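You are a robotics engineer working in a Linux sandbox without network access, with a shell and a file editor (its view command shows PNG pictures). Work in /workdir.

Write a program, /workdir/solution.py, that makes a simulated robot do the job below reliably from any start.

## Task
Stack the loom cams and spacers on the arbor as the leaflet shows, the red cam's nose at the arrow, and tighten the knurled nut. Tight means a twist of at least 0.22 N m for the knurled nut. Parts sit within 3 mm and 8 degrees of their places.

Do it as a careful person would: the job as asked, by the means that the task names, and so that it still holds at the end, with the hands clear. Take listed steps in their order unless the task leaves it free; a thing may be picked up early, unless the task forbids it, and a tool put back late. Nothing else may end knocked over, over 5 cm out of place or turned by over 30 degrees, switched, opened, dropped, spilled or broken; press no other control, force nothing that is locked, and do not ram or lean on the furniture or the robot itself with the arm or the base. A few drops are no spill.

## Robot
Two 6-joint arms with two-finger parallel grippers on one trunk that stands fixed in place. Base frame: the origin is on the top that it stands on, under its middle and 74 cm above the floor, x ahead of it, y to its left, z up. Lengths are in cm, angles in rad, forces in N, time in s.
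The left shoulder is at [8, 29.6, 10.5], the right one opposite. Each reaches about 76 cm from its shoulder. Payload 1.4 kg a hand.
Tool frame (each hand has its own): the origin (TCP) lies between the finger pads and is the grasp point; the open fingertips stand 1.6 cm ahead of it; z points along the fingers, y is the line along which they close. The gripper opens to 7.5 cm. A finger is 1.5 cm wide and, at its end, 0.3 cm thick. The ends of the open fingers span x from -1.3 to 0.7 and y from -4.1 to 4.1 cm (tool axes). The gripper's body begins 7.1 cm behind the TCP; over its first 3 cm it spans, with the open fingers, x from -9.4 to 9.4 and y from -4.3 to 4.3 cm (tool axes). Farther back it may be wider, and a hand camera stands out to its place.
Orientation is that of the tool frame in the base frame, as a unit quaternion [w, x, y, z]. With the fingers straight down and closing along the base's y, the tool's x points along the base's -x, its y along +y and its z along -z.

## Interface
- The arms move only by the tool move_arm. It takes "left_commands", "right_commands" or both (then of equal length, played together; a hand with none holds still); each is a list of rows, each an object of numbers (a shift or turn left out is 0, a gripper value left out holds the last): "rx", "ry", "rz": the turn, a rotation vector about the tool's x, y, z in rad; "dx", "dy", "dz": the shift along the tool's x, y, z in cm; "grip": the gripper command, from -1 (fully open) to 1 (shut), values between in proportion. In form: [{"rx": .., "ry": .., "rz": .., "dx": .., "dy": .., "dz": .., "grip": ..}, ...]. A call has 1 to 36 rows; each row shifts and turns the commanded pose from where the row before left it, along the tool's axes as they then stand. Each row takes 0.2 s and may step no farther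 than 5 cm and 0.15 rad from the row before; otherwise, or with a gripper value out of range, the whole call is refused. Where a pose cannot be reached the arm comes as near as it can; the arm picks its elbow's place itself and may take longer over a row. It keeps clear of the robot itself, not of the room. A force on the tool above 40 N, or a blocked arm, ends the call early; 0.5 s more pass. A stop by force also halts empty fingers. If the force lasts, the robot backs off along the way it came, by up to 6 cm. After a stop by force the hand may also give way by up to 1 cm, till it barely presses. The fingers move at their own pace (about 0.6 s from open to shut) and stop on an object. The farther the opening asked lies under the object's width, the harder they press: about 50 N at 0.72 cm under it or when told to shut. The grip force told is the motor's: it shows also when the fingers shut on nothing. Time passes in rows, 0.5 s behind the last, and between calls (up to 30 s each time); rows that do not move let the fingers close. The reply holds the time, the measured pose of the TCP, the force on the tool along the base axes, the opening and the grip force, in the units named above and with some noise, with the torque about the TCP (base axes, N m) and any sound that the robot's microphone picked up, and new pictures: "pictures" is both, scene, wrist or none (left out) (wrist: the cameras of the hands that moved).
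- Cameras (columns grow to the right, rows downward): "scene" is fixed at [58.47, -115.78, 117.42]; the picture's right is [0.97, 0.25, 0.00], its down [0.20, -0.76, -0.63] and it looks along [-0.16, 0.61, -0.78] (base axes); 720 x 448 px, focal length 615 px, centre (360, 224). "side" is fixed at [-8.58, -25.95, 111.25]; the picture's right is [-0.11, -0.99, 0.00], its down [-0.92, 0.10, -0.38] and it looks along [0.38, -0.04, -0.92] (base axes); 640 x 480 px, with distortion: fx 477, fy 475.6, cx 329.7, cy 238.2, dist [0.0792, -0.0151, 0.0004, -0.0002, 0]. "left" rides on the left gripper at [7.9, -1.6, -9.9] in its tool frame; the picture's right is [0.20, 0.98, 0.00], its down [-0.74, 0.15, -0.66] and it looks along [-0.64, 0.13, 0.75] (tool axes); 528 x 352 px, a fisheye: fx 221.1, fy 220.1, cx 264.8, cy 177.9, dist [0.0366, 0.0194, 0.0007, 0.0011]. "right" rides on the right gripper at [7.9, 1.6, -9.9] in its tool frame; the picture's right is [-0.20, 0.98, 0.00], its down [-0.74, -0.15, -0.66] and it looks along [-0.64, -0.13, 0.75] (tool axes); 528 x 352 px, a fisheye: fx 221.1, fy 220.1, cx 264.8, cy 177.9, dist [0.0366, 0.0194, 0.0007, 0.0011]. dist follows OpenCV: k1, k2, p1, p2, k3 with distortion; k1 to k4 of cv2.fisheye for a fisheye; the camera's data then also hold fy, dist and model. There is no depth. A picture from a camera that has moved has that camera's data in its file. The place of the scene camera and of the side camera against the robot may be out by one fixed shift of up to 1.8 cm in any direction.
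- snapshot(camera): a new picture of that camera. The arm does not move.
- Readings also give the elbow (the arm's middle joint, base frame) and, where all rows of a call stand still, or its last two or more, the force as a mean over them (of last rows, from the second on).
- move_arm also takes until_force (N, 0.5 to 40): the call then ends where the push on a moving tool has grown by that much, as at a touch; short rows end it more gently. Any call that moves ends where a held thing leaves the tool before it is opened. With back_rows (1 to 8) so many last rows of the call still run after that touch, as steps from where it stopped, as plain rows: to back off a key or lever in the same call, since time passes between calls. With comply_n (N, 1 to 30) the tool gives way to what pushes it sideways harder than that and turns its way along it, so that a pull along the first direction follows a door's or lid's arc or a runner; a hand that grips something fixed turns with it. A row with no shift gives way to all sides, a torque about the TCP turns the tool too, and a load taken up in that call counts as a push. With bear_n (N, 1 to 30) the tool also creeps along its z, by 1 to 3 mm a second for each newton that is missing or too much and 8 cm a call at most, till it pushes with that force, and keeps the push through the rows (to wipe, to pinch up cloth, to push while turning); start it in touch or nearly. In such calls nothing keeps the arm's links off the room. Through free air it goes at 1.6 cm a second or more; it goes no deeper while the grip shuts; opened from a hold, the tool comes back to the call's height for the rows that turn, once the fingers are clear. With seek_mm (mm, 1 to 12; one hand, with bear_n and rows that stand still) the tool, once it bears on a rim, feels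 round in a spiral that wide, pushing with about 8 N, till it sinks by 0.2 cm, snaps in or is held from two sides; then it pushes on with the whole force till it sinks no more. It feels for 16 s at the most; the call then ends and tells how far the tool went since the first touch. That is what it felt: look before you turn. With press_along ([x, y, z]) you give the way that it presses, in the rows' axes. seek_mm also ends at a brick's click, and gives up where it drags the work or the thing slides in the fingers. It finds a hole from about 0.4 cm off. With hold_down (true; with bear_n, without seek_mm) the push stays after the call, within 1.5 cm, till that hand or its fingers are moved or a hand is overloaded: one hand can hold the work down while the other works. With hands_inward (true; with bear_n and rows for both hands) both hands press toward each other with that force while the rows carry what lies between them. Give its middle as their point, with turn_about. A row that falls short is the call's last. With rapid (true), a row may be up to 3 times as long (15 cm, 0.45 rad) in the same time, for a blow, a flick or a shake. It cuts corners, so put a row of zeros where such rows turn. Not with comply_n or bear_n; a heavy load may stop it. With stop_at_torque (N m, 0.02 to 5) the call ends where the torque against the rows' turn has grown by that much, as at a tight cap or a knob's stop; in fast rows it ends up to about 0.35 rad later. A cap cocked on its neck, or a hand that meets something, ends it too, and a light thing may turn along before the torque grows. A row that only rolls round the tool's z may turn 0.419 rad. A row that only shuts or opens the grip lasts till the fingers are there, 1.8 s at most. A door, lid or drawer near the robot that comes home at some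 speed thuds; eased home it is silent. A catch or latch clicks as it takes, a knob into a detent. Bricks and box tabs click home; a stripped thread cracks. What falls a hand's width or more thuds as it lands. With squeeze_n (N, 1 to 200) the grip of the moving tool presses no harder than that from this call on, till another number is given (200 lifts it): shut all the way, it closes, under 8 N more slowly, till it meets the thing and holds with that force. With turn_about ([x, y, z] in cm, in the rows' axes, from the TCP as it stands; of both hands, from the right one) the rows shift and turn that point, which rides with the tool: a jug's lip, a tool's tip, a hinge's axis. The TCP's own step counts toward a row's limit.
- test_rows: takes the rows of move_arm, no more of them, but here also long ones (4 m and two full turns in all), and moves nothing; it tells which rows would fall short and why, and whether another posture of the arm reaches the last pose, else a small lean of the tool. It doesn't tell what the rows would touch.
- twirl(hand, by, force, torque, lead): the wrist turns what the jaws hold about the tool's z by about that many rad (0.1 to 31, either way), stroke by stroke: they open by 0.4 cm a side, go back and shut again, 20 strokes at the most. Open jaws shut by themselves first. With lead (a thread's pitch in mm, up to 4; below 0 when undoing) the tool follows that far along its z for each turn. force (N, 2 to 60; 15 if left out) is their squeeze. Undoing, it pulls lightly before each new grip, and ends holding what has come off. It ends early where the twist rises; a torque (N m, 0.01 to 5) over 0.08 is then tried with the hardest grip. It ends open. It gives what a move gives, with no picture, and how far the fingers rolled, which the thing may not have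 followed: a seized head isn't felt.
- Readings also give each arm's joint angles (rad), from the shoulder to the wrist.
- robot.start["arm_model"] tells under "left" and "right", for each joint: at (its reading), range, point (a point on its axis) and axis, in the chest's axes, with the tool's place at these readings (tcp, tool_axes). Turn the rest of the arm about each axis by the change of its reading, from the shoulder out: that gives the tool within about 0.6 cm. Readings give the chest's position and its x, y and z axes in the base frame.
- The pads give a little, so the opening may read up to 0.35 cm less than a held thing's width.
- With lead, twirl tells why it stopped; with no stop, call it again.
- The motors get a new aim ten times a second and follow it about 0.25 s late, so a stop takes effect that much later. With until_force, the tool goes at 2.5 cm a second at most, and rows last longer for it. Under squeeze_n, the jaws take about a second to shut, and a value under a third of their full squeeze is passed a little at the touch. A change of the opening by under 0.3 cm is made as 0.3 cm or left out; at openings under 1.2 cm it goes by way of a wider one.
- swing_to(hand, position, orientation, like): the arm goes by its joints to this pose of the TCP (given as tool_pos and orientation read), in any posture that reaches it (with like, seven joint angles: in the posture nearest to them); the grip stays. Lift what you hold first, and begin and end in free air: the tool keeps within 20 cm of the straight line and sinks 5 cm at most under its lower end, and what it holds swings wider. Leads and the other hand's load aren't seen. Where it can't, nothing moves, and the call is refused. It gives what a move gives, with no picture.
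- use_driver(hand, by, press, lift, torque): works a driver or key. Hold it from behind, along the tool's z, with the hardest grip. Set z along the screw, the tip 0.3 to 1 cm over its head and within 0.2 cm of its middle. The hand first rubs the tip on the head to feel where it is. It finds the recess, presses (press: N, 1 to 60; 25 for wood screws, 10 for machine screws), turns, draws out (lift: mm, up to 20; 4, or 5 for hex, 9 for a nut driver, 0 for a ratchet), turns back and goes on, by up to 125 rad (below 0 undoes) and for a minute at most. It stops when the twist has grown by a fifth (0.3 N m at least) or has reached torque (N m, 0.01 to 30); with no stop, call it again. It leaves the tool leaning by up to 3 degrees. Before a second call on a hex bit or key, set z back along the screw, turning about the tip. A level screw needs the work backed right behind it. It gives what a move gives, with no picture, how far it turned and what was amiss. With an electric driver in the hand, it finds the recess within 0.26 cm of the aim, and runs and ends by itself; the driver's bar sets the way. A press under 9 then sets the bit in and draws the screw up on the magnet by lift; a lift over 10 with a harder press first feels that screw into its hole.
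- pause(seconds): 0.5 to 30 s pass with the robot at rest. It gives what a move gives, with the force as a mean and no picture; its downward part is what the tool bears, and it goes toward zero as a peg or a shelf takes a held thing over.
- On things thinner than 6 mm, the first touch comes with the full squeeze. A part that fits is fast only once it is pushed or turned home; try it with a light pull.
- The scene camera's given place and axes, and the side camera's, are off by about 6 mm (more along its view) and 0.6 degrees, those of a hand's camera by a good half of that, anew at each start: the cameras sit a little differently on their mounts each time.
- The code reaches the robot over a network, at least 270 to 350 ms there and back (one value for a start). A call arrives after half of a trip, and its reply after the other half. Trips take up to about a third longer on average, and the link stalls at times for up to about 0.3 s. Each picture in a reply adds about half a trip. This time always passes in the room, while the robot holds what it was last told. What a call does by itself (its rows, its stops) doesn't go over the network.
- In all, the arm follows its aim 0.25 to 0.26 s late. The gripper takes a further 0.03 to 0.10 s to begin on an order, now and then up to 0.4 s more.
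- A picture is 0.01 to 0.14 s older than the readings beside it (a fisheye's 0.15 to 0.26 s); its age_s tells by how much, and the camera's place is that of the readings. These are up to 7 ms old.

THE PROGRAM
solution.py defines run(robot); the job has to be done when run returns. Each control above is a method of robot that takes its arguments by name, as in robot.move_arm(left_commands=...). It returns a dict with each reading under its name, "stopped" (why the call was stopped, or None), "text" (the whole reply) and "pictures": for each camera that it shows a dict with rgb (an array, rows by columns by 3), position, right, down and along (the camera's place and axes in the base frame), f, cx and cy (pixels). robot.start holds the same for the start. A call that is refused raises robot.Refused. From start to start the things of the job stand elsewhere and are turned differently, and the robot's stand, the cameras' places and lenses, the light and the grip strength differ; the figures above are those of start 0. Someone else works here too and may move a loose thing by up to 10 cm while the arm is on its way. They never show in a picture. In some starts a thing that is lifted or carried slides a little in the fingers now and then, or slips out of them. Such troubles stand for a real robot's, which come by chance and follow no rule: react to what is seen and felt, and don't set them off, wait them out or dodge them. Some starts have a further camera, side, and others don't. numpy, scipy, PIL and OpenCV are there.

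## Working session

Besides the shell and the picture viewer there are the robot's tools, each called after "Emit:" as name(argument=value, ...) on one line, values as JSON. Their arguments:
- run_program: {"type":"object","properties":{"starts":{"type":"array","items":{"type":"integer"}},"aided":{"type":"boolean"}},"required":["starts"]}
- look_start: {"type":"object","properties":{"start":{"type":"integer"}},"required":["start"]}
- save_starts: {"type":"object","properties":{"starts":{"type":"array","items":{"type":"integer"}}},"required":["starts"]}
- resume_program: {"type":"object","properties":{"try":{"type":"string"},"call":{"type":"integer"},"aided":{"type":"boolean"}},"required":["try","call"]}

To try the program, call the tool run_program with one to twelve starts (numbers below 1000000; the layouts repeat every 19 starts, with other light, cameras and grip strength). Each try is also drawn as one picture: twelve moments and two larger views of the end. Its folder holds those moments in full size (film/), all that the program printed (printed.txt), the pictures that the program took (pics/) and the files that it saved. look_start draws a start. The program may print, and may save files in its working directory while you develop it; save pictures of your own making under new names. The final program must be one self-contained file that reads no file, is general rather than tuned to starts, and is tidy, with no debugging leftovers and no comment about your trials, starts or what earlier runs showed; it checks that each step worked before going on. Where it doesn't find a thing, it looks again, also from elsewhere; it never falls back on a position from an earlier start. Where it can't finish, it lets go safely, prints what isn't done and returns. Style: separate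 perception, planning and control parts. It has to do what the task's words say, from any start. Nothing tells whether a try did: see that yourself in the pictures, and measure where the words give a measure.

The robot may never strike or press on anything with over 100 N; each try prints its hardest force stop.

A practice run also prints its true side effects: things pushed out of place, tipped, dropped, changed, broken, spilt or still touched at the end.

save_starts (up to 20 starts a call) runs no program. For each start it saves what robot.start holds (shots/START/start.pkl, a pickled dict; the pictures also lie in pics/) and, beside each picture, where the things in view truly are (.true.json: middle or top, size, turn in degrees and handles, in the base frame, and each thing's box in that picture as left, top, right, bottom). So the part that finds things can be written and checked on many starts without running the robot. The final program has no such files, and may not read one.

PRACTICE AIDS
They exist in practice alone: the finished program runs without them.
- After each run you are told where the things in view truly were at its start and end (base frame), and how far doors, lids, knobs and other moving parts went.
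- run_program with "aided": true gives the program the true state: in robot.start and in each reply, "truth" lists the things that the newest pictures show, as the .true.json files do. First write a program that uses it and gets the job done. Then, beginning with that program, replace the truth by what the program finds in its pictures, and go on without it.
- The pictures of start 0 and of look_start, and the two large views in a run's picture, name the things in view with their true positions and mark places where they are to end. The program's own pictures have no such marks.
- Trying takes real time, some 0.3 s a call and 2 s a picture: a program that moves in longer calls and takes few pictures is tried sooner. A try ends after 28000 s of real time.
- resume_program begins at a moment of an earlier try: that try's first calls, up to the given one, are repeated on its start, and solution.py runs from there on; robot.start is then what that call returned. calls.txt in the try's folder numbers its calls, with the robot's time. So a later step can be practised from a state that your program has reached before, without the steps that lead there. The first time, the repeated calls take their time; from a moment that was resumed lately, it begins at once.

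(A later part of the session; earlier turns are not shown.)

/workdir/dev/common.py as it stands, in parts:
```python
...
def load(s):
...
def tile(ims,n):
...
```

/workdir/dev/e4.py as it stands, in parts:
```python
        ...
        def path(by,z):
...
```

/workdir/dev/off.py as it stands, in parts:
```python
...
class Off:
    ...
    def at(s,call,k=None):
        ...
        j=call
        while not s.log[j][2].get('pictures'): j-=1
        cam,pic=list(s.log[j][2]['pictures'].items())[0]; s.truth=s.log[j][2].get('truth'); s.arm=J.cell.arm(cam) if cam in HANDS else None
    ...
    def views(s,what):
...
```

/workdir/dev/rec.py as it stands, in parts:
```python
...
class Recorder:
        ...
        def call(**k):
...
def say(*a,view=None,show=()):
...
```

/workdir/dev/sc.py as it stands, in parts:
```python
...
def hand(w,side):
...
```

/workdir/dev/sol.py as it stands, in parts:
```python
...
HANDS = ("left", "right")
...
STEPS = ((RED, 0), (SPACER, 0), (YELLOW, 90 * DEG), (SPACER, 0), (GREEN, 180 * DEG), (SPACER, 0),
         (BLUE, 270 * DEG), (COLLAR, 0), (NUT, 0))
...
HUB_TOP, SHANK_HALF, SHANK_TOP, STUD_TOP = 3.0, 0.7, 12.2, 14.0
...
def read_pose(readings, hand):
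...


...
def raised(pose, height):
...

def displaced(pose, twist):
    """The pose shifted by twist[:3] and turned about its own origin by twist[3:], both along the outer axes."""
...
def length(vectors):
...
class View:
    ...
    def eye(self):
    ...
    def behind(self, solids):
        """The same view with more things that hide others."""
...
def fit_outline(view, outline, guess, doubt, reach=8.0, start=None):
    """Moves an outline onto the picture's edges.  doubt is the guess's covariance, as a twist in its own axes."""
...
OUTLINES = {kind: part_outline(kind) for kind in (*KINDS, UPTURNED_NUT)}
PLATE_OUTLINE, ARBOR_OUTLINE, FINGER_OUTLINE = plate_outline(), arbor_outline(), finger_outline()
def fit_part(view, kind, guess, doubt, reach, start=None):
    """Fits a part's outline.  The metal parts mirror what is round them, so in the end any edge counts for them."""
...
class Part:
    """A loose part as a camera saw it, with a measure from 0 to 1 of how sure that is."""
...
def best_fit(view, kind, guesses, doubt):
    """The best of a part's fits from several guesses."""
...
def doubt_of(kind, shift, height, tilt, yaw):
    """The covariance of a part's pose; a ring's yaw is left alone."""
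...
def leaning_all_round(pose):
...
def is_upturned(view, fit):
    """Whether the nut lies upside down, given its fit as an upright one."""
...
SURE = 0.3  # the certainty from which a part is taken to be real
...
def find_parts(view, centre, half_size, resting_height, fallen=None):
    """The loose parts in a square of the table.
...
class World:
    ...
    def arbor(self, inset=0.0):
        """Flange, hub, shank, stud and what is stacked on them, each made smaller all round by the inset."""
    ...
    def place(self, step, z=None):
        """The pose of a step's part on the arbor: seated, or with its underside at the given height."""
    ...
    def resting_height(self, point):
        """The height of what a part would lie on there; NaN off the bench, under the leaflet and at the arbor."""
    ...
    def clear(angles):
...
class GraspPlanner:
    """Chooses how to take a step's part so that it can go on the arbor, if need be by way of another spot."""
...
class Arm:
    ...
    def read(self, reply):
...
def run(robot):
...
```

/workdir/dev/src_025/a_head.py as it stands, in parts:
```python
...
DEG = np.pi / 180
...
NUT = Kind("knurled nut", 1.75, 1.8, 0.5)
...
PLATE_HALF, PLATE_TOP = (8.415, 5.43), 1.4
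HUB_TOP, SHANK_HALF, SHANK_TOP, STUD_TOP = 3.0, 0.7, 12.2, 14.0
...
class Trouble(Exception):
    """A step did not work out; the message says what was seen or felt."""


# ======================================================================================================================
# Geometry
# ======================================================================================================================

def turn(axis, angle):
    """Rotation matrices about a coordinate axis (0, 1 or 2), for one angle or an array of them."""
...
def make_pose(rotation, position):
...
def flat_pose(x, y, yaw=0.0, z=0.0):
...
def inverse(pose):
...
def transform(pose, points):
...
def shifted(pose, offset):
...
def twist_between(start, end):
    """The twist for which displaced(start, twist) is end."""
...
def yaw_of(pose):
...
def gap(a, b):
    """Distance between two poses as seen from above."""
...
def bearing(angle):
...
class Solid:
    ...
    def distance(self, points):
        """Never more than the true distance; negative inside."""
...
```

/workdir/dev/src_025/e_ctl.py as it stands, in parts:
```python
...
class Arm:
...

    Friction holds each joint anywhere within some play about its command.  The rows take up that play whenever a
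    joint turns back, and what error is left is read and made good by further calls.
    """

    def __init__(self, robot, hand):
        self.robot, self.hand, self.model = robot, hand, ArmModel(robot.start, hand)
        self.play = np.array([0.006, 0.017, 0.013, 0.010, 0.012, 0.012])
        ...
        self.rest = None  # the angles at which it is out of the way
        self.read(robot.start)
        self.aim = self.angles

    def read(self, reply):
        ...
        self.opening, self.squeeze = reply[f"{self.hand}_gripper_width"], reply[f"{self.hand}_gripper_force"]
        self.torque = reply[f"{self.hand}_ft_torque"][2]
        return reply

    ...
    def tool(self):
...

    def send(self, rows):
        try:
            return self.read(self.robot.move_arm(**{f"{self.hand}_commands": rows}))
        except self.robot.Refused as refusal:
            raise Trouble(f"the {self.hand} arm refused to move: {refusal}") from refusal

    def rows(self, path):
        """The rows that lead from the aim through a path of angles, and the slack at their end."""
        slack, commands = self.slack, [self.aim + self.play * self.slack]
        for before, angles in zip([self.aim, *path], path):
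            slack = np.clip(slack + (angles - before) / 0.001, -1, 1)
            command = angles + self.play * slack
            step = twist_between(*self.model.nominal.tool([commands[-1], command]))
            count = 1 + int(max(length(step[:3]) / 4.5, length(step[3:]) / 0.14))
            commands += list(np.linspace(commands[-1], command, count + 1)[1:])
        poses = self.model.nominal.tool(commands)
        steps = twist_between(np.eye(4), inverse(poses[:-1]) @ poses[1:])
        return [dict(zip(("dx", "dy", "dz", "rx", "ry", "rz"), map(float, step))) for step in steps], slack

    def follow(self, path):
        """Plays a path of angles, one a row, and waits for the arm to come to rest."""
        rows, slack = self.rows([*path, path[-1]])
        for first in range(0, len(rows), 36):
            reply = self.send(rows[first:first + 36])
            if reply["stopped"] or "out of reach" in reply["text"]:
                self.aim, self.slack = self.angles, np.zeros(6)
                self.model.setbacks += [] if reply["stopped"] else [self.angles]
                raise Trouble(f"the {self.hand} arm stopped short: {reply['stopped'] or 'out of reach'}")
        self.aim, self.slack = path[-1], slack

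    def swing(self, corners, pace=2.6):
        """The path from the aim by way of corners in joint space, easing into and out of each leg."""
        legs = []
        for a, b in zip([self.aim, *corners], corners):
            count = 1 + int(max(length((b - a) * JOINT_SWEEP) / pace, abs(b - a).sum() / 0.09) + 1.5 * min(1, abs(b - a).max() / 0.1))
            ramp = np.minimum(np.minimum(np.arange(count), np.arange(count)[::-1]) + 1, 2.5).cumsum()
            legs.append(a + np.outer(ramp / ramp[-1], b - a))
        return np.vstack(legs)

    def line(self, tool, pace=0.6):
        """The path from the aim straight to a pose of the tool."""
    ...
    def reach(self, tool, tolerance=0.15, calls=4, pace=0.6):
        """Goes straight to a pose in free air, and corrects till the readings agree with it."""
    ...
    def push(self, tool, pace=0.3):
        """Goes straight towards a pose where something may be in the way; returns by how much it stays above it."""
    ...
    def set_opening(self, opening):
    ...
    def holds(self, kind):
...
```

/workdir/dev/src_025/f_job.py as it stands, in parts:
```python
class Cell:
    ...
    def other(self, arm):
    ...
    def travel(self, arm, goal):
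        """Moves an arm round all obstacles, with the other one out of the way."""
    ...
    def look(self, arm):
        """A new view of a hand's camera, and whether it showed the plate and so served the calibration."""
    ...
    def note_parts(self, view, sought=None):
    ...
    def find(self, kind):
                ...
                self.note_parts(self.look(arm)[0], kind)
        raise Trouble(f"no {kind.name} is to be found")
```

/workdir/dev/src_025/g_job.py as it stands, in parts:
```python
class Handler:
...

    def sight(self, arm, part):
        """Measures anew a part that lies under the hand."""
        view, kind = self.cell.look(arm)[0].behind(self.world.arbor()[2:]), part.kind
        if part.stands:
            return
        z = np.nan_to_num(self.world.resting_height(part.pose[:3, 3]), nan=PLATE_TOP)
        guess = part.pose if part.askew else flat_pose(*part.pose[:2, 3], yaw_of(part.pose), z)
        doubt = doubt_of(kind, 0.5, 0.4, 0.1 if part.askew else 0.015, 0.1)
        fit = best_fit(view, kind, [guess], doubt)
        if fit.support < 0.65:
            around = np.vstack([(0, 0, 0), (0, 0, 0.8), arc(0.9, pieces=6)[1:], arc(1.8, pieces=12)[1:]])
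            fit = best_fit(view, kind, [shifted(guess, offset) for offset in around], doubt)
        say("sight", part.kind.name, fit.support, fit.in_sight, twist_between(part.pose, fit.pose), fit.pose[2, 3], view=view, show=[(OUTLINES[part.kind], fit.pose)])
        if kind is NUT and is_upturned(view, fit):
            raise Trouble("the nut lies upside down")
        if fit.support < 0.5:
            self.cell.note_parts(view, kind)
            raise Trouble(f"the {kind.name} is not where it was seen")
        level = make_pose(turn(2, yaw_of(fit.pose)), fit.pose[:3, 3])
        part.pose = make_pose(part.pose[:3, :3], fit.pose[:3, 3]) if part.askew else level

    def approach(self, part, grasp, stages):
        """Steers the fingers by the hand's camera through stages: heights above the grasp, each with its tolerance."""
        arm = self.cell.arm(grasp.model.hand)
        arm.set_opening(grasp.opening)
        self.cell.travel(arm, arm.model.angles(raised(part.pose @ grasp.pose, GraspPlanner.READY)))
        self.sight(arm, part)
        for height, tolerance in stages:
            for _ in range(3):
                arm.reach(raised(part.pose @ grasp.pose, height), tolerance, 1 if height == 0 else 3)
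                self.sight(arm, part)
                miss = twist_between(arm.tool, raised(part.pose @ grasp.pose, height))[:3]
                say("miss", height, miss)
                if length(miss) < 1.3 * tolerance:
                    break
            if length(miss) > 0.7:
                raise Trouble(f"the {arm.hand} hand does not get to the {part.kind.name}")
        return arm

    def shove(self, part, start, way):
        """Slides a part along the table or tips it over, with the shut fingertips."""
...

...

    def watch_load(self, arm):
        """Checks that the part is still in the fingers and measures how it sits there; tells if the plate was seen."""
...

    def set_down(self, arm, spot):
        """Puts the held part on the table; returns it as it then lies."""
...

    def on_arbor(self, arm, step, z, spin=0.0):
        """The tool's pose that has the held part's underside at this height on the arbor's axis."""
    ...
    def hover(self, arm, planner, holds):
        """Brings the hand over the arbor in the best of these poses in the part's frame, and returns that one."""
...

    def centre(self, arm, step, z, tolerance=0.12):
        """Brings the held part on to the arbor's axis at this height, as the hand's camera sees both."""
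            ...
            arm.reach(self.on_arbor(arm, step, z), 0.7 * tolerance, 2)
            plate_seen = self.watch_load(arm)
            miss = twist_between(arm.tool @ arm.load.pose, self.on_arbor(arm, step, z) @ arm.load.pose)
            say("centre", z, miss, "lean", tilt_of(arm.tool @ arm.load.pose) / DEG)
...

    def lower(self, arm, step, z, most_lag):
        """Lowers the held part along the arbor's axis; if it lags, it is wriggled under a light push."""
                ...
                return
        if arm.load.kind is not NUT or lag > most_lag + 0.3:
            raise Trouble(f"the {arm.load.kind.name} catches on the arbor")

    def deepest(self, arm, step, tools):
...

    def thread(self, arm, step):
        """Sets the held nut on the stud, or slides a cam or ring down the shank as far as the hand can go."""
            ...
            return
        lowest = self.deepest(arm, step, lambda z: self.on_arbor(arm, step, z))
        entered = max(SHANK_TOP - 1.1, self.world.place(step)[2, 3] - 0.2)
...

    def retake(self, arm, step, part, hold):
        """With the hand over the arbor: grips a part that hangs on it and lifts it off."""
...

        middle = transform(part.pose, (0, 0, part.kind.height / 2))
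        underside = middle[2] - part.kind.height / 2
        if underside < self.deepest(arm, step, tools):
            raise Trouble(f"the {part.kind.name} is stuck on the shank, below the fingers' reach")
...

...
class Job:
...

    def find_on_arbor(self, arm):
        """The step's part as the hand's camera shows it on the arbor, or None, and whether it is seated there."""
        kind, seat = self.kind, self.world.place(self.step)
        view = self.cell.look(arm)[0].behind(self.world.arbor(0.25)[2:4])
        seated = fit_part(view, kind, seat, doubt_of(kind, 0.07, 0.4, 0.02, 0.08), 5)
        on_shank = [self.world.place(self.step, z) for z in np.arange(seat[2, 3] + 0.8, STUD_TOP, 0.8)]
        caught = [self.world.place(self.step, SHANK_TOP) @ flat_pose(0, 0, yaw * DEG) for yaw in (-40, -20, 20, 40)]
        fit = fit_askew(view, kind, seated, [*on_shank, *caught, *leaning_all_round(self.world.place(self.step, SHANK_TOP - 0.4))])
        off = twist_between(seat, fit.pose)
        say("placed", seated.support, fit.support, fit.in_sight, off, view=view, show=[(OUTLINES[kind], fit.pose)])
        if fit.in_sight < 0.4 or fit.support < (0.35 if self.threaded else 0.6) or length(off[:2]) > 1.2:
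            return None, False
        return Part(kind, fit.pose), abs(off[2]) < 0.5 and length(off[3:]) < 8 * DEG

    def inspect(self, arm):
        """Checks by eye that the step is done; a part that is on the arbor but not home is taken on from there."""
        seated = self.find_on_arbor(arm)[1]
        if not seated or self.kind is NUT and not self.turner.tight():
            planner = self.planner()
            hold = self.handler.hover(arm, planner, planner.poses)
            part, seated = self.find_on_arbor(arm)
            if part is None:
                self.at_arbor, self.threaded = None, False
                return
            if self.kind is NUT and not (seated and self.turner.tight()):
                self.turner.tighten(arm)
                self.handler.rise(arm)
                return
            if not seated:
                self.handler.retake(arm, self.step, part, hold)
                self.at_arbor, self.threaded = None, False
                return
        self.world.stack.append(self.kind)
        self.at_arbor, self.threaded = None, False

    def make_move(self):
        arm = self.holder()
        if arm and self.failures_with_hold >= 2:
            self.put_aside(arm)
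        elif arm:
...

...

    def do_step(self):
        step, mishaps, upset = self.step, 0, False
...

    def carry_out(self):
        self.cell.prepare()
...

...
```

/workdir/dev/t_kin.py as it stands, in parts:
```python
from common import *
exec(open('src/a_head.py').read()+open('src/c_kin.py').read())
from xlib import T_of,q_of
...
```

```bash
cd /workdir/runs; show(){ n=$(grep -n "TROUBLE" $1/say.txt | sed -n "$2p" | cut -d: -f1); sed -n "$((n-$3)),$((n+$4))p" $1/say.txt | cut -c1-150; echo ----; }; show 025_start3 1 12 6; show 025_start3 3 3 26; grep -c SLID 025*/say.txt | tr '\n' ' '
```

```text
252 t544 centre 14.45 [-0.03 -0.01 -0.05  0.6   0.1   0.  ] lean 0.61
253 t547 down 13.20 0 -0.07
256 t549 load 0.84 True [ 0.21 -1.02 -0.91 18.53  2.07  0.29] [ -0.66  -0.46  11.54  17.16  -9.09 -68.99] SLID 0.65
256 t549 centre 12.60 [-0.15 -0.79  1.06 17.34 -5.69  0.34] lean 18.25
259 t554 load 0.82 True [-0.01 -0.07 -0.06 -0.58 -0.2   0.  ] [ -0.98  -0.51  12.55  -2.86   1.02 -68.81] 
259 t554 centre 12.60 [-0.34 -1.05  0.05 -2.82  0.48  0.02] lean 2.86
262 t557 load 0.80 True [-0.01 -0.07 -0.06 -0.45 -0.08  0.  ] [ -0.9   -0.47  12.82  -1.99   1.64 -68.48] 
262 t557 centre 12.60 [-0.31 -0.96 -0.22 -2.11  1.19 -0.  ] lean 2.42
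265 t561 load 0.82 True [-0.01 -0.06 -0.05 -0.51 -0.09  0.  ] [ -0.87  -0.46  12.86  -2.1    1.65 -68.08] 
265 t561 centre 12.60 [-0.3  -0.94 -0.26 -2.22  1.18 -0.  ] lean 2.51
268 t564 load 0.77 True [ -0.05  -0.01   0.   -16.05  -0.83  -0.01] [  6.1    2.91  12.88   0.21   0.85 -70.52] SLID 0.48
268 t564 centre 12.60 [ 2.33  6.34 -0.28  0.07  0.82 -0.  ] lean 0.82
268 t564 TROUBLE the spacer does not come to rest over the arbor
271 t575 load 0.77 True [-0.01  0.04  0.05  0.01 -0.13 -0.  ] [   0.27    0.11   15.64    1.11   -0.58 -179.75] 
274 t578 load 0.77 True [-0.01  0.01  0.03  0.11 -0.   -0.  ] [  -0.1    -0.1    14.32   -0.17   -0.8  -179.66] 
274 t578 centre 14.45 [ 0.   -0.14  0.13 -0.44 -0.28 -0.  ] lean 0.52
277 t582 load 0.81 True [-0.01 -0.    0.01  0.2  -0.05 -0.  ] [  -0.03   -0.06   14.49   -0.35   -0.15 -179.58] 
277 t582 centre 14.45 [ 0.02 -0.06 -0.04 -0.23  0.09 -0.  ] lean 0.24
278 t584 down 13.20 0 0.10
----
419 t850 load 0.79 False [-0.05 -0.2   0.33  4.01  0.94  0.05] [27.28 16.09  4.6   3.52  1.66  5.47] SLID 0.60
427 t865 plan knurled nut [22.27 -7.38  0.68] 0.05 False left 0.00 0.23 None
433 t892 sight knurled nut 0.38 1.00 [-2.02 -0.08 -0.85 -0.01  0.09 -0.  ] -0.17
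433 t892 TROUBLE the knurled nut is not where it was seen
438 t917 plan knurled nut [21.81 -7.29  0.17] 0.28 False left 0.00 0.24 None
443 t941 sight knurled nut 0.33 1.00 [-1.81  0.04 -0.3  -0.08  0.33 -0.  ] -0.14
443 t941 TROUBLE the knurled nut is not where it was seen
448 t967 plan knurled nut [21.71 -7.51  0.15] 0.04 False left 0.00 0.24 None
453 t993 sight knurled nut 0.40 1.00 [-0.59 -0.47  0.01 -0.1   0.1  -0.  ] 0.16
453 t993 TROUBLE the knurled nut is not where it was seen
458 t1017 plan knurled nut [21.56 -7.17 -0.02] 0.25 False left 0.00 4.20 None
463 t1040 sight knurled nut 0.35 1.00 [-1.74  0.12  0.02 -0.33  0.05 -0.  ] 0.00
463 t1040 TROUBLE the knurled nut is not where it was seen
468 t1064 plan knurled nut [21.55 -7.4  -0.15] 0.02 False left 0.00 4.91 None
473 t1089 sight knurled nut 0.42 1.00 [-1.13  0.23  0.73 -0.32  0.1   0.  ] 0.58
473 t1089 TROUBLE the knurled nut is not where it was seen
478 t1114 plan knurled nut [21.67 -7.29 -0.03] 0.04 False right 0.00 4.49 [17.91  6.87]
481 t1122 sight knurled nut 0.73 1.00 [ 0.13  0.57  0.57  0.   -0.67 -0.  ] 0.55
483 t1125 sight knurled nut 0.69 1.00 [-0.16 -0.06 -0.12 -0.18 -0.3  -0.  ] 0.42
483 t1125 miss 2.40 [-0.15 -0.08 -0.32]
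485 t1128 sight knurled nut 0.71 1.00 [-0.14 -0.23 -0.15  0.11 -0.32 -0.  ] 0.27
485 t1128 miss 0 [-0.17 -0.24 -0.03]
487 t1129 sight knurled nut 0.67 1.00 [-0.08  0.12  0.42  0.17 -0.02  0.  ] 0.70
487 t1129 miss 0 [-0.33 -0.03  0.41]
489 t1132 sight knurled nut 0.65 1.00 [ 0.11 -0.11 -0.27  0.2  -0.07 -0.  ] 0.43
489 t1132 miss 0 [ 0.34  0.11 -0.02]
490 t1134 grip 3.45 53.30
492 t1137 load 0.56 False [ 0.03 -0.07  0.09  0.3  -0.68  0.  ] [ 26.89  15.75   4.54   0.55  -0.16 135.91] 
494 t1143 load 0.67 False [-0.01 -0.09  0.11  0.03 -0.26 -0.  ] [ 19.79   2.93   4.87  -0.07  -0.14 161.07] 
502 t1157 plan knurled nut [18.32  6.58  0.17] 0.14 False left 0.00 0.25 None
----
025_start0/say.txt:0 025_start10/say.txt:0 025_start11/say.txt:0 025_start12/say.txt:0 025_start13/say.txt:0 025_start14/say.txt:0 025_start15/say.txt:1 025_start17/say.txt:0 025_start3/say.txt:4 025_start7/say.txt:0 025_start8/say.txt:0 025_start9/say.txt:0 
```

```bash
cd /workdir/dev; export OMP_NUM_THREADS=1 OPENBLAS_NUM_THREADS=1; cat > sv.py <<'E'
from off import *
# usage: sv.py size run:call[:crop] ...
size=int(sys.argv[1]); ims=[]; cache={}
for a in sys.argv[2:]:
    run,c,*crop=a.split(':'); c=int(c); crop=int(crop[0]) if crop else 70
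    if run not in cache: cache[run]=Off(run)
    O=cache[run]; n=[n for n in O.N if n[1]=='view' and n[0]==c][-1]; j=c
    while not O.log[j][2].get('pictures'): j-=1
    rgb=list(O.log[j][2]['pictures'].values())[0]['rgb']; sc=size/(2*crop)
    im=cv2.resize(np.ascontiguousarray(rgb[:,:,::-1]),None,fx=sc,fy=sc,interpolation=cv2.INTER_CUBIC)
    for U,seen in n[4]:
        for u in U[seen]:
            x,y=np.round((u+.5)*sc-.5).astype(int)
            if 0<=x<im.shape[1]-1 and 0<=y<im.shape[0]-1: im[y:y+2,x:x+2]=(255,0,255)
    im=cv2.getRectSubPix(im,(size,size),tuple(map(float,n[4][0][0].mean(0)*sc))); cv2.putText(im,f'{run[4:]} '+n[2][:28],(3,12),0,.4,(0,0,255)); ims.append(im)
cv2.imwrite('/tmp/a.png',tile(ims,max(1,1320//size)))
E
python sv.py 330 025_start3:256 025_start3:265:120 025_start3:268:120 025_start3:419 025_start3:433 025_start3:453 025_start3:481 025_start3:492 025_start13:324 025_start13:326 025_start13:332:50 025_start13:341:50
```

```text
(no output)
```

View /tmp/a.png

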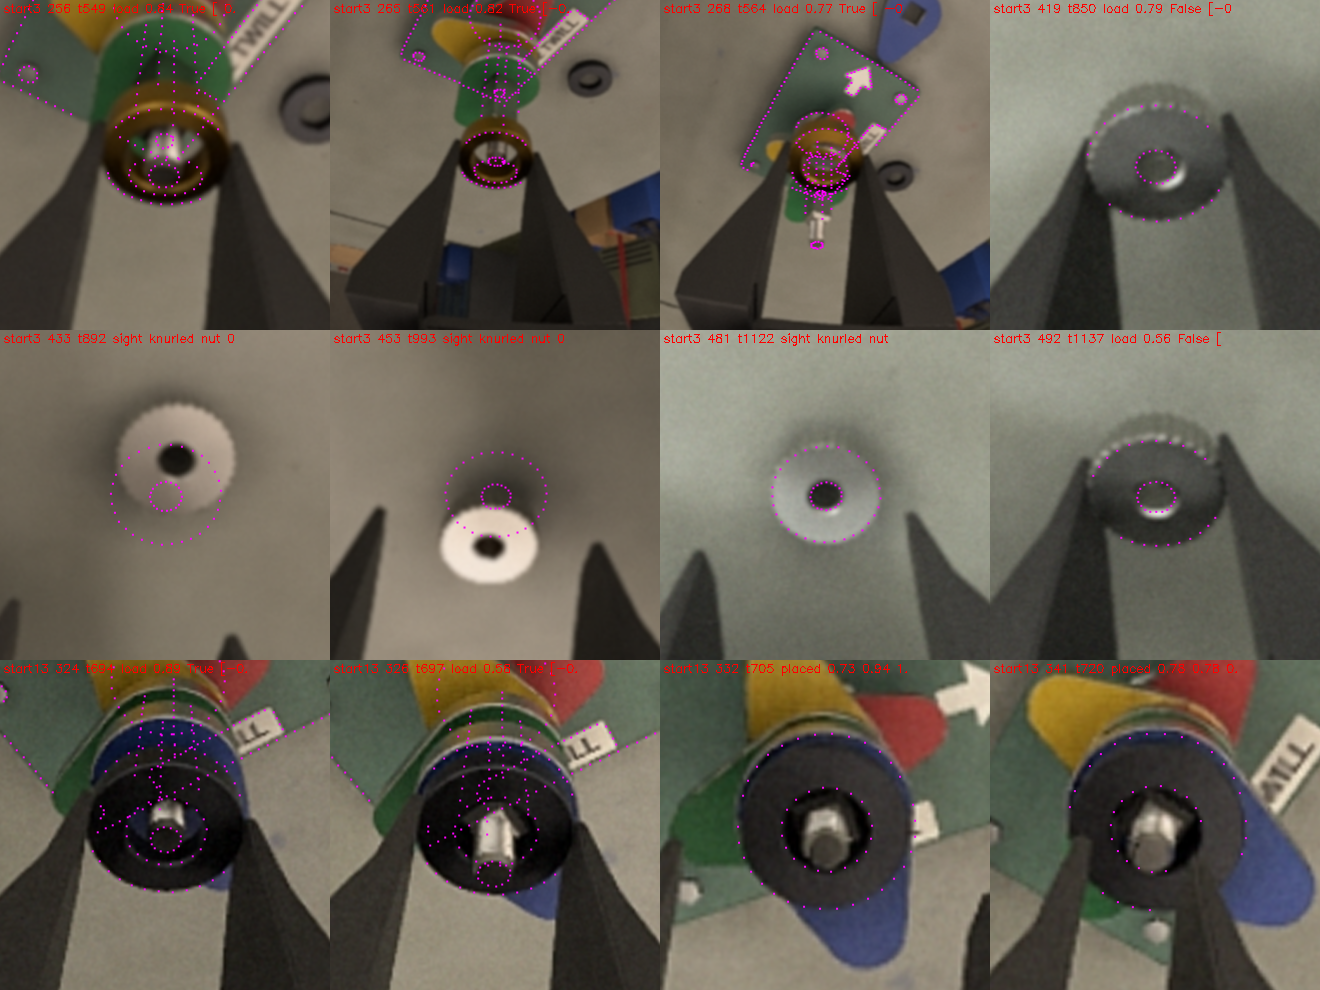

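```bash
cd /workdir/dev; export OMP_NUM_THREADS=1 OPENBLAS_NUM_THREADS=1; cat > t_slide.py <<'E'
import glob,re,sys,numpy as np
np.set_printoptions(precision=2,suppress=True,linewidth=200)
for d in sorted(sum([glob.glob(f'/workdir/runs/{a}_*') for a in sys.argv[1:]],[])):
    try: L=open(d+'/say.txt').read().split('\n')
    except: continue
    prev=None; kind=None; slips=sum('left the tool' in l and 'TROUBLE' in l for l in L); out=[]
    for l in L:
        w=l.split()
        if len(w)<3: continue
        if w[2]=='plan': kind=w[3]
        if w[2]=='grip': prev=np.zeros(6); n=0
        if w[2]=='load' and prev is not None:
            t=np.array(l.split('[')[1].split(']')[0].split(),float); n+=1
            if np.linalg.norm((t-prev)[:3])>(.22 if kind in('red','yellow','green','blue') else .45) or np.linalg.norm((t-prev)[3:])>3.5 or float(w[3])<.55: out.append(f'   {w[0]} {kind} #{n} sup {w[3]} {t-prev} {"SLID" if "SLID" in l else ""}')
            prev=t if 'SLID' not in l else 0*t
    print(d.split('/')[-1],'slips',slips); print('\n'.join(out)) if out else None
E
python t_slide.py 020 022 025
```

```text
020_start1 slips 0
020_start16 slips 0
020_start2 slips 0
020_start4 slips 0
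022_start1 slips 0
022_start16 slips 0
   377 knurled #2 sup 0.48 [-0.09 -0.01  0.18  0.2  -0.48  0.  ] 
022_start3 slips 0
022_start4 slips 0
   106 spacer #8 sup 0.51 [-0.04 -0.04  0.12 -0.22 -0.54  0.  ] 
   325 blue #2 sup 0.80 [ 0.07  0.06 -0.22 -0.16 -0.57  0.79] 
022_start5 slips 2
022_start6 slips 1
   201 spacer #6 sup 0.53 [ 0.    0.03 -0.04  0.83  0.05  0.  ] 
   286 spacer #9 sup 0.54 [-0.02  0.05  0.14  0.14  0.2   0.  ] 
022_start7 slips 0
022_start9 slips 2
025_start0 slips 0
   383 thrust #9 sup 0.73 [ 0.22  0.26  0.34 -0.68  0.44  0.  ] 
025_start10 slips 2
025_start11 slips 0
025_start12 slips 0
   92 spacer #6 sup 0.53 [-0.03  0.01  0.11 -0.51 -1.23 -0.  ] 
025_start13 slips 1
   326 thrust #6 sup 0.58 [-0.21 -0.27  0.36  0.44 -0.31  0.  ] 
   364 knurled #2 sup 0.81 [ 0.55 -0.08  0.15  0.7   2.29  0.  ] 
025_start14 slips 0
   284 blue #2 sup 0.79 [ 0.04 -0.02 -0.25  0.01  2.93  1.48] 
025_start15 slips 0
   223 spacer #4 sup 0.88 [ 0.01 -0.23  0.3  -6.32  1.18  0.  ] SLID
025_start17 slips 0
   99 spacer #5 sup 0.53 [-0.01 -0.01 -0.05 -0.48  0.33  0.  ] 
025_start3 slips 0
   256 spacer #4 sup 0.84 [ 0.2  -1.02 -0.9  17.89  2.14  0.29] SLID
   268 spacer #8 sup 0.77 [ -0.04   0.05   0.05 -15.54  -0.74  -0.01] SLID
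   290 spacer #15 sup 0.85 [ -0.1    0.51   0.71 -27.41  -4.29   0.27] SLID
   419 knurled #2 sup 0.79 [-0.05 -0.12  0.19  3.2   2.09  0.05] SLID
025_start7 slips 2
025_start8 slips 0
025_start9 slips 1
```

```bash
cd /workdir/dev; export OMP_NUM_THREADS=1 OPENBLAS_NUM_THREADS=1; cat > t_wind.py <<'E'
from off import *
for run in sys.argv[1:]:
    log,N=loadlog(run); cmd={h:read_pose(log[0][2],h) for h in HANDS}; ref={h:np.zeros(3) for h in HANDS}; out=[]; ab=[]
    for i,(name,k,r) in enumerate(log[:720]):
        if name!='move_arm': continue
        h=[h for h in HANDS if f'{h}_commands' in k][0]; p0=cmd[h].copy(); way=0
        for row in k[f'{h}_commands']:
            t=np.array([row.get(a,0) for a in ('dx','dy','dz','rx','ry','rz')]); cmd[h]=cmd[h]@displaced(np.eye(4),t); way+=length(t[:3])
        if r['stopped'] or 'out of reach' in r['text']: cmd[h]=read_pose(r,h)
        off=(cmd[h]-read_pose(r,h))[:3,3]
        if way>8 or r['stopped']: ref[h]=off
        out.append((length(off-ref[h]),length(off),i,length(r[f'{h}_force'])))
    o=np.array(out); print(run,'rel',np.percentile(o[:,0],[50,90,99,100]),'abs',np.percentile(o[:,1],[50,90,99,100]),'F',np.percentile(o[:,3],[50,99,100]),'worst',o[np.argsort(-o[:,0])[:4],2])
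E
python t_wind.py $(ls ../runs | grep ^025)
```

```text
025_start0 rel [0.68 1.43 3.5  4.1 ] abs [0.65 1.31 2.21 3.15] F [3.18 7.98 8.6 ] worst [290. 413. 289. 300.]
025_start10 rel [0.58 1.29 2.15 2.3 ] abs [0.62 1.18 1.8  2.15] F [2.79 7.41 8.4 ] worst [358.  36. 157.  69.]
025_start11 rel [0.44 1.36 2.07 3.19] abs [0.63 1.24 1.94 2.22] F [3.2  7.36 8.83] worst [261. 364. 337. 153.]
025_start12 rel [0.63 1.47 2.27 2.59] abs [0.76 1.06 1.77 2.24] F [2.79 6.47 7.89] worst [354. 326. 118. 160.]
025_start13 rel [0.61 1.19 1.93 2.33] abs [0.58 1.02 1.68 2.19] F [ 2.79  7.1  10.3 ] worst [359. 371. 180.   7.]
025_start14 rel [0.8  1.41 2.47 2.88] abs [0.6  1.22 2.12 2.5 ] F [ 3.1   7.86 11.02] worst [298. 393. 289. 307.]
025_start15 rel [0.62 1.49 2.46 2.9 ] abs [0.66 1.19 2.31 2.7 ] F [3.24 7.25 8.06] worst [307. 332. 269. 313.]
025_start17 rel [0.86 1.44 1.97 2.76] abs [0.66 1.2  1.91 2.32] F [3.33 7.01 8.68] worst [385. 412. 321. 394.]
025_start3 rel [0.69 1.43 2.32 6.15] abs [0.7  1.17 2.38 6.37] F [ 2.91  9.49 15.93] worst [266. 264. 263. 261.]
025_start7 rel [0.15 1.27 1.91 2.58] abs [0.76 1.23 1.82 2.28] F [2.81 7.46 9.04] worst [391.  77. 328. 381.]
025_start8 rel [0.58 1.42 1.99 2.47] abs [0.66 1.14 1.75 2.13] F [3.04 7.2  8.97] worst [ 35. 390. 300.   6.]
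025_start9 rel [0.76 1.33 2.06 2.57] abs [0.6  1.21 1.81 2.48] F [2.85 7.29 8.65] worst [351. 107. 290.  37.]
```

```bash
cd /workdir/runs; python - <<'E'
import glob,collections,numpy as np
np.set_printoptions(precision=2,suppress=True,linewidth=200)
R=collections.defaultdict(list)
for d in sorted(glob.glob('025_*')):
    for l in open(d+'/say.txt'):
        w=l.split()
        if len(w)<3: continue
        if w[2]=='plan': kind=w[3] if w[3] in('spacer','thrust','knurled') else 'cam'
        if w[2]=='placed':
            t=np.array(l.split('[')[1].split(']')[0].split(),float); R[kind].append([*map(float,w[3:6]),np.hypot(*t[:2]),t[2],np.hypot(*t[3:5]),t[5]])
for k,v in R.items(): v=np.array(v); print(k,len(v)); print(np.percentile(v,[0,10,50,90,100],axis=0))
E
grep -h "tight" 025*/say.txt | cut -c1-130
```

```text
cam 48
[[ 0.91  0.91  0.76  0.01 -0.19  0.01 -0.83]
 [ 0.93  0.93  0.77  0.01 -0.15  0.09 -0.48]
 [ 0.99  0.99  0.85  0.04 -0.05  0.26  0.01]
 [ 1.    1.    0.94  0.07  0.01  0.49  0.6 ]
 [ 1.    1.    0.94  0.09  0.08  0.89  1.15]]
spacer 40
[[ 0.49  0.62  0.69  0.01 -0.26  0.1  -0.01]
 [ 0.69  0.73  0.73  0.02 -0.21  0.46  0.  ]
 [ 0.83  0.86  0.77  0.06  0.04  0.69 -0.  ]
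 [ 0.97  1.    0.81  0.18  0.33  4.61  0.  ]
 [ 1.    1.    0.92  0.47  1.41 16.09  0.  ]]
thrust 17
[[  0.6    0.73   0.71   0.02  -0.02   0.11 -40.  ]
 [  0.66   0.79   0.94   0.06   0.01   0.26 -27.99]
 [  0.82   0.87   0.96   0.1    0.12   0.57   0.  ]
 [  0.92   0.93   1.     0.42   0.77   2.92   0.  ]
 [  0.94   0.94   1.     0.47   0.92   4.05   0.  ]]
knurled 13
[[ 0.31  0.31  0.79  0.02 -0.28  0.06  0.  ]
 [ 0.57  0.57  0.85  0.03 -0.09  0.23  0.  ]
 [ 0.79  0.79  1.    0.05 -0.03  0.79  0.  ]
 [ 0.85  0.85  1.    0.09  0.12  1.34  0.  ]
 [ 0.88  0.88  1.    0.1   0.38  1.57  0.  ]]
625 t1303 tight 38.25 [0.1  0.08 0.06 0.09 0.1  0.11 0.23 0.31 0.39 0.49] 0.08
599 t1331 tight 37.75 [0.05 0.1  0.11 0.09 0.1  0.09 0.14 0.23 0.32 0.44] 0.08
530 t1136 tight 38.25 [0.06 0.06 0.06 0.06 0.05 0.08 0.14 0.2  0.34 0.44] 0.07
523 t1095 tight 38.25 [0.06 0.08 0.07 0.05 0.05 0.16 0.24 0.29 0.34 0.45] 0.08
531 t1120 tight 38.25 [0.11 0.06 0.07 0.06 0.06 0.1  0.13 0.25 0.36 0.46] 0.08
563 t1134 tight 38.25 [0.07 0.09 0.1  0.07 0.2  0.19 0.22 0.29 0.37 0.48] 0.08
534 t1110 tight 38.38 [0.06 0.05 0.09 0.08 0.09 0.13 0.21 0.34 0.42 0.55] 0.08
581 t1319 tight 38.12 [0.08 0.1  0.08 0.04 0.06 0.05 0.15 0.25 0.4  0.51] 0.08
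699 t1554 tight 38.12 [0.1  0.05 0.08 0.11 0.1  0.08 0.16 0.31 0.41 0.47] 0.08
559 t1260 tight 38.25 [0.06 0.08 0.05 0.06 0.05 0.12 0.24 0.36 0.39 0.45] 0.07
553 t1149 tight 38.50 [0.1  0.11 0.08 0.08 0.06 0.06 0.13 0.32 0.35 0.42] 0.07
```

```bash
cd /workdir/dev; export OMP_NUM_THREADS=1 OPENBLAS_NUM_THREADS=1; cat > t_abs.py <<'E'
from off import *
import collections
R=collections.defaultdict(list)
for run in sys.argv[1:]:
    O=Off(run); W=O.J.world
    for _,n,v in O.views('placed'):
        k=len(W.stack); v=v.behind(W.arbor(.25)[2:4])
        if k==8 and 'start7' in run: continue
        for step,tag in ((k,'there'),(k+1,'absent')):
            if step>8: continue
            kind=STEPS[step][0]; seat=W.place(step)
            s=fit_part(v,kind,seat,doubt_of(kind,.07,.25,.02,.08),5)
            c=fit_outline(v,OUTLINES[kind],seat,doubt_of(kind,.07,.25,.02,.08),5)
            top=W.place(step,SHANK_TOP)
            a=best_fit(v,kind,[top,*leaning_all_round(raised(top,-.4))],doubt_of(kind,.3,.3,.1,.3))
            R[kind.name if not kind.is_cam else 'cam',tag].append((s.support,c.support,a.support,a.support-s.support,a.pose[2,3]-SHANK_TOP))
for k,v in sorted(R.items()): v=np.array(v); print(k,len(v),*[np.percentile(v[:,i],[0,10,50,90,100]) for i in range(5)])
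E
python t_abs.py $(ls ../runs | grep ^025)
```

```text
('cam', 'absent') 40 [0.   0.05 0.08 0.12 0.18] [0.   0.05 0.08 0.12 0.18] [0.07 0.09 0.14 0.21 0.25] [-0.02  0.01  0.05  0.14  0.18] [-0.17  0.04  0.26  0.45  0.57]
('cam', 'there') 48 [0.91 0.93 0.99 1.   1.  ] [0.91 0.93 0.99 1.   1.  ] [0.1  0.12 0.25 0.57 0.62] [-0.9  -0.87 -0.72 -0.42 -0.36] [-0.93 -0.13  0.16  0.4   0.64]
('knurled nut', 'absent') 17 [0.21 0.21 0.37 0.48 0.55] [0.13 0.15 0.21 0.27 0.27] [0.42 0.53 0.61 0.66 0.67] [0.07 0.08 0.23 0.35 0.44] [-0.38 -0.29 -0.03  0.68  0.88]
('knurled nut', 'there') 11 [0.67 0.73 0.79 0.85 0.88] [0.6  0.65 0.71 0.85 0.87] [0.75 0.75 0.81 0.87 0.9 ] [-0.02 -0.02  0.02  0.08  0.08] [0.01 0.01 0.22 0.38 0.41]
('spacer', 'absent') 36 [0.1  0.18 0.29 0.46 0.53] [0.12 0.21 0.29 0.37 0.45] [0.23 0.27 0.39 0.51 0.56] [-0.25 -0.12  0.12  0.24  0.26] [-0.31 -0.09  0.18  0.35  0.51]
('spacer', 'there') 40 [0.54 0.68 0.84 0.98 1.  ] [0.45 0.62 0.83 0.95 1.  ] [0.27 0.31 0.41 0.52 0.55] [-0.67 -0.61 -0.4  -0.26  0.01] [-0.25 -0.13  0.18  0.32  0.44]
('thrust collar', 'absent') 12 [0.14 0.23 0.44 0.5  0.51] [0.14 0.17 0.44 0.53 0.55] [0.33 0.35 0.4  0.5  0.51] [-0.12 -0.1  -0.    0.24  0.27] [-0.22 -0.07  0.13  0.32  0.38]
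('thrust collar', 'there') 17 [0.6  0.66 0.82 0.92 0.92] [0.6  0.65 0.82 0.93 0.94] [0.78 0.82 0.88 0.92 0.96] [-0.04 -0.01  0.04  0.2   0.22] [-0.66 -0.59 -0.49 -0.03  0.05]
```

```bash
cd /workdir/dev; cat > ed.py <<'E'
def sub(f,old,new,n=1):
    f='/workdir/dev/src/'+f; s=open(f).read(); assert s.count(old)>=1,(f,old); open(f,'w').write(s.replace(old,new) if n==0 else s.replace(old,new,n))
def cut(f,a,b,new):
    f='/workdir/dev/src/'+f; s=open(f).read(); i=s.index(a); j=s.index(b,i) if b else len(s); open(f,'w').write(s[:i]+new+s[j:])
E
python - <<'E'
from ed import *
G='g_job.py'
sub('a_head.py','''    """A step did not work out; the message says what was seen or felt."""
''','''    """A step did not work out; the message says what was seen or felt."""


class NotFound(Trouble):
    """A search of the whole bench did not turn up the part."""
''')
sub('f_job.py','raise Trouble(f"no {kind.name} is to be found")','raise NotFound(f"no {kind.name} is to be found")')
cut(G,'    def sight(','    def shove(','''    def sight(self, arm, part):
        """Measures anew a part that lies under the hand."""
        world, kind = self.world, part.kind
        view = self.cell.look(arm)[0].behind(world.arbor()[2:])
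        if part.stands:
            return
        z = np.nan_to_num(world.resting_height(part.pose[:3, 3]), nan=PLATE_TOP)
        guess = part.pose if part.askew else flat_pose(*part.pose[:2, 3], yaw_of(part.pose), z)
        doubt = doubt_of(kind, 0.5, 0.4, 0.1 if part.askew else 0.015, 0.1)
        fit = best_fit(view, kind, [guess], doubt)
        if fit.support < 0.65:  # the other arm may have measured it, and the two can be some cm apart
            nearby = [other.pose for other in find_parts(view, guess[:3, 3], 9, world.resting_height)
                      if other.kind.name == kind.name and other.certainty > SURE and gap(other.pose, guess) < 4.5]
            fit = best_fit(view, kind, [guess] + [shifted(guess, (pose - guess)[:3, 3]) for pose in nearby], doubt)
        say("sight", part.kind.name, fit.support, fit.in_sight, twist_between(part.pose, fit.pose), fit.pose[2, 3], view=view, show=[(OUTLINES[part.kind], fit.pose)])
        if kind is NUT and is_upturned(view, fit):
            raise Trouble("the nut lies upside down")
        if fit.support < 0.5:
            self.cell.note_parts(view, kind)
            raise Trouble(f"the {kind.name} is not where it was seen")
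        part.pose = make_pose(part.pose[:3, :3] if part.askew else turn(2, yaw_of(fit.pose)), fit.pose[:3, 3])

    def approach(self, part, grasp, stages):
        """Steers the fingers by the hand's camera through stages: heights above the grasp, each with its tolerance."""
        arm = self.cell.arm(grasp.model.hand)
        arm.set_opening(grasp.opening)
        self.cell.travel(arm, arm.model.angles(raised(part.pose @ grasp.pose, GraspPlanner.READY)))
        self.sight(arm, part)
        for height, tolerance in stages:
            for tries_left in (4, 3, 2, 1, 0):
                arm.reach(raised(part.pose @ grasp.pose, height), tolerance, 1 if height == 0 else 3)
                self.sight(arm, part)
                miss = twist_between(arm.tool, raised(part.pose @ grasp.pose, height))[:3]
                say("miss", height, miss)
                if length(miss) < (1.3 * tolerance if tries_left > 2 else 0.4 * part.kind.height):
                    break
            else:
                raise Trouble(f"the {arm.hand} hand does not get to the {part.kind.name}")
        return arm

''')
cut(G,'    def watch_load(','    def set_down(','''    def watch_load(self, arm, measure=True):
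        """Checks that the part is still in the fingers and measures how it sits there; tells if the plate was seen."""
        view, plate_seen = self.cell.look(arm)
        kind = arm.load.kind
        if not arm.holds(kind):
            raise Trouble(f"the {kind.name} has slipped out of the fingers")
        if not measure:
            return plate_seen
        guess = arm.tool @ self.taken_as
        fit = fit_part(view, kind, guess, doubt_of(kind, 0.2, 0.2, 0.02, 0.1), 7, arm.tool @ arm.load.pose)
        if fit.support < 0.5 and arm.tool[2, 3] > 0 and not self.on_stud(arm):
            slides = np.c_[0.6 * bearing(np.arange(0, 360, 60) * DEG)[:, (0, 2, 1)], np.zeros((6, 3))]
            slid = best_fit(view, kind, arm.tool @ displaced(arm.load.pose, slides), doubt_of(kind, 0.2, 0.2, 0.04, 0.1))
            if slid.support > 0.75:
                say("SLID", fit.support)
                fit, self.taken_as = slid, inverse(arm.tool) @ slid.pose
        say("load", fit.support, plate_seen, twist_between(np.eye(4), inverse(guess) @ fit.pose),
            twist_between(np.eye(4), inverse(self.world.plate) @ fit.pose), view=view, show=[(OUTLINES[kind], fit.pose), (PLATE_OUTLINE + ARBOR_OUTLINE, self.world.plate)])
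        if fit.support > 0.5:
            arm.load.pose = inverse(arm.tool) @ fit.pose
        return plate_seen

    def on_stud(self, arm):
        """Whether the held part is down on the arbor or just over its end."""
        part = arm.tool @ arm.load.pose
        return gap(part, self.world.plate) < 2 and part[2, 3] < STUD_TOP + 1

''')
sub(G," and arm.tool[2, 3] > 0 and not"," and not")
sub(G,"def centre(self, arm, step, z, tolerance=0.12):","def centre(self, arm, step, z, measure=True, tolerance=0.12):")
sub(G,"            plate_seen = self.watch_load(arm)\n","            plate_seen = self.watch_load(arm, measure)\n")
sub(G,'''        if arm.load.kind is not NUT or lag > most_lag + 0.3:
            raise Trouble(f"the {arm.load.kind.name} catches on the arbor")
''','''        raise Trouble(f"the {arm.load.kind.name} catches on the arbor")
''')
cut(G,'    def thread(','        lowest = self.deepest','''    def feel_nut(self, arm, step):
        """Rests the held nut on the stud's end, beside its bore, to learn how far it sits from the camera.

        The picture tells the nut's direction well, but its shiny chamfers blur its size and so its distance.
        """
        aside = 0.9 * arm.tool[:3, 1] * (1, 1, 0)
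        arm.reach(shifted(self.on_arbor(arm, step, STUD_TOP + 0.6), aside), 0.15, 2)
        if not any(arm.push(shifted(self.on_arbor(arm, step, STUD_TOP - depth), aside)) > 0.45 for depth in (0.5, 0.8, 1.1)):
            raise Trouble("the nut does not meet the stud")
        self.watch_load(arm, measure=False)
        nut = arm.tool @ arm.load.pose
        ray = transform(nut, (0, 0, NUT.height)) - (arm.tool @ arm.model.mount)[:3, 3]
        say("felt", transform(inverse(self.world.plate), nut[:3, 3]))
        arm.load.pose = inverse(arm.tool) @ shifted(nut, ray * (STUD_TOP - nut[2, 3]) / ray[2])
        arm.push(shifted(self.on_arbor(arm, step, STUD_TOP + 0.5), aside))

    def thread(self, arm, step):
        """Sets the held nut on the stud, or slides a cam or ring down the shank as far as the hand can go."""
        if arm.load.kind is NUT:
            self.centre(arm, step, STUD_TOP + 0.7, tolerance=0.2)
            self.feel_nut(arm, step)
            self.centre(arm, step, STUD_TOP + 0.4, measure=False, tolerance=0.1)
            self.lower(arm, step, STUD_TOP - 0.8, 0.4)
            return
        self.centre(arm, step, STUD_TOP + 0.45)
        self.lower(arm, step, STUD_TOP - 0.8, 0.5)
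''')
sub(G,"        underside = middle[2] - part.kind.height / 2\n","        underside = max(middle[2] - part.kind.height / 2 - 0.3, self.world.place(step)[2, 3] + 0.1)\n")
cut(G,'    def find_on_arbor','    def make_move','''    def find_on_arbor(self, arm):
        """The step's part as the hand's camera shows it on the arbor, or None, and whether it is seated there."""
        world, kind, seat = self.world, self.kind, self.world.place(self.step)
        view = self.cell.look(arm)[0].behind(world.arbor(0.25)[2:4])
        square = doubt_of(kind, 0.07, 0.25, 0.02, 0.08)
        fit, least = fit_part(view, kind, seat, square, 5), 0.45
        if not self.threaded or fit.support < least:
            higher = [world.place(self.step, z) for z in np.arange(seat[2, 3] + 0.8, STUD_TOP - 0.5, 0.8)]
            fits, least = [fit, best_fit(view, kind, higher, square)], 0.6
            if kind is not NUT:
                top = world.place(self.step, SHANK_TOP)
                caught = [*(top @ flat_pose(0, 0, yaw * DEG) for yaw in (-30, 0, 30)), *leaning_all_round(raised(top, -0.4))]
                fits.append(best_fit(view, kind, caught, doubt_of(kind, 0.3, 0.3, 0.1, 0.3)))
            fit = max(fits, key=lambda fit: fit.support)
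        off = twist_between(seat, fit.pose)
        say("placed", self.threaded, fit.support, fit.in_sight, off, view=view, show=[(OUTLINES[kind], fit.pose)])
        if fit.in_sight < 0.4 or fit.support < least:
            return None, False
        return Part(kind, fit.pose), abs(off[2]) < 0.5 and length(off[3:6 if kind.is_cam else 5]) < 8 * DEG

    def inspect(self, arm):
        """Checks by eye that the step is done; a part that is on the arbor but not home is taken on from there."""
        loose_nut = self.kind is NUT and not self.turner.tight()
        part, seated = self.find_on_arbor(arm)
        if loose_nut or not seated:
            planner = self.planner()
            hold = self.handler.hover(arm, planner, planner.poses)
            part, seated = self.find_on_arbor(arm)
        if seated and not loose_nut:
            self.world.stack.append(self.kind)
        elif part and self.kind is NUT:
            self.turner.tighten(arm)
            self.handler.rise(arm)
            return
        elif part:
            self.handler.retake(arm, self.step, part, hold)
        self.at_arbor, self.threaded = None, False

''')
cut(G,'    def do_step','    def carry_out','''    def note_mishap(self, again):
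        """What went wrong may have upset the part; a posture in which it keeps going wrong is shunned."""
        self.threaded = False
        self.world.fallen.add(self.kind)
        for arm in self.cell.arms:
            arm.model.setbacks += [arm.angles] if again and not arm.parked else []

    def do_step(self):
        step, mishaps, upset = self.step, [], False
        for _ in range(self.MOST_MOVES):
            try:
                if upset:
                    self.recover()
                upset = False
                self.make_move()
            except Trouble as trouble:
                print(f"Step {step + 1}: {trouble}.")
                say("TROUBLE", trouble)
                self.note_mishap(again=bool(mishaps))
                mishaps, upset = [*mishaps, trouble], True
            if self.step > step:
                for arm in self.cell.arms:
                    arm.model.setbacks.clear()
                return
            if sum(isinstance(mishap, NotFound) for mishap in mishaps) == 2:
                break
        raise Trouble(f"the {self.kind.name} did not go on after {len(mishaps)} mishaps")

''')
E_='e_ctl.py'
sub(E_,'''    joint turns back, and what error is left is read and made good by further calls.
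    """
''','''    joint turns back, and what error is left is read and made good by further calls.
    """
    STEP_KEYS = ("dx", "dy", "dz", "rx", "ry", "rz")
    MOST_STRAIN = 4.0  # a tool that stays farther than this from its command is held back by something
''')
sub(E_,'''        self.read(robot.start)
        self.aim = self.angles
''','''        self.read(robot.start)
        self.aim, self.command = self.angles, self.reading
''')
sub(E_,'''        self.torque = reply[f"{self.hand}_ft_torque"][2]
''','''        self.reading, self.torque = read_pose(reply, self.hand), reply[f"{self.hand}_ft_torque"][2]
''')
cut(E_,'    def send(','    def swing(','''    def send(self, rows):
        """Plays rows, and keeps track of the pose that they leave the robot commanded to."""
        try:
            reply = self.read(self.robot.move_arm(**{f"{self.hand}_commands": rows}))
        except self.robot.Refused as refusal:
            raise Trouble(f"the {self.hand} arm refused to move: {refusal}") from refusal
        for row in rows:
            self.command = self.command @ displaced(np.eye(4), [row.get(key, 0) for key in self.STEP_KEYS])
        if reply["stopped"] or "out of reach" in reply["text"]:
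            self.aim, self.slack, self.command = self.angles, np.zeros(6), self.reading
            self.model.setbacks += [] if reply["stopped"] else [self.angles]
            raise Trouble(f"the {self.hand} arm stopped short: {reply['stopped'] or 'out of reach'}")

    def rows_through(self, poses):
        steps = twist_between(np.eye(4), inverse(poses[:-1]) @ poses[1:])
        return [dict(zip(self.STEP_KEYS, map(float, step))) for step in steps]

    def rows(self, path):
        """The rows that lead from the aim through a path of angles, and the slack at their end."""
        slack, commands = self.slack, [self.aim + self.play * self.slack]
        for before, angles in zip([self.aim, *path], path):
            slack = np.clip(slack + (angles - before) / 0.001, -1, 1)
            command = angles + self.play * slack
            step = twist_between(*self.model.nominal.tool([commands[-1], command]))
            count = 1 + int(max(length(step[:3]) / 4.5, length(step[3:]) / 0.14))
            commands += list(np.linspace(commands[-1], command, count + 1)[1:])
        return self.rows_through(self.model.nominal.tool(commands)), slack

    def follow(self, path):
        """Plays a path of angles, one a row, and waits for the arm to come to rest."""
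        rows, slack = self.rows([*path, path[-1]])
        for first in range(0, len(rows), 36):
            self.send(rows[first:first + 36])
        self.aim, self.slack = path[-1], slack
        strain = twist_between(self.command, self.reading)
        if length(strain[:3]) > self.MOST_STRAIN:
            self.send(self.rows_through(displaced(self.command, np.outer(np.linspace(0, 0.85, 8), strain))))
            self.aim, self.slack = self.angles, np.zeros(6)
            raise Trouble(f"the {self.hand} arm is held back by something")

''')
E
python build.py; python -c "import sol"; grep -h "CALL" ../runs/025*/say.txt | cut -d' ' -f3- | sed 's/row [0-9]*/row N/' | sort | uniq -c | cut -c1-200
```

```text
      1 CALL move_arm None ['heard: thud, thud']
      1 CALL move_arm stopped in row N (left hand): the held thing left the tool; the commanded pose is now the measured one ['heard: thud']
      5 CALL move_arm stopped in row N (left hand): the held thing left the tool; the commanded pose is now the measured one []
```

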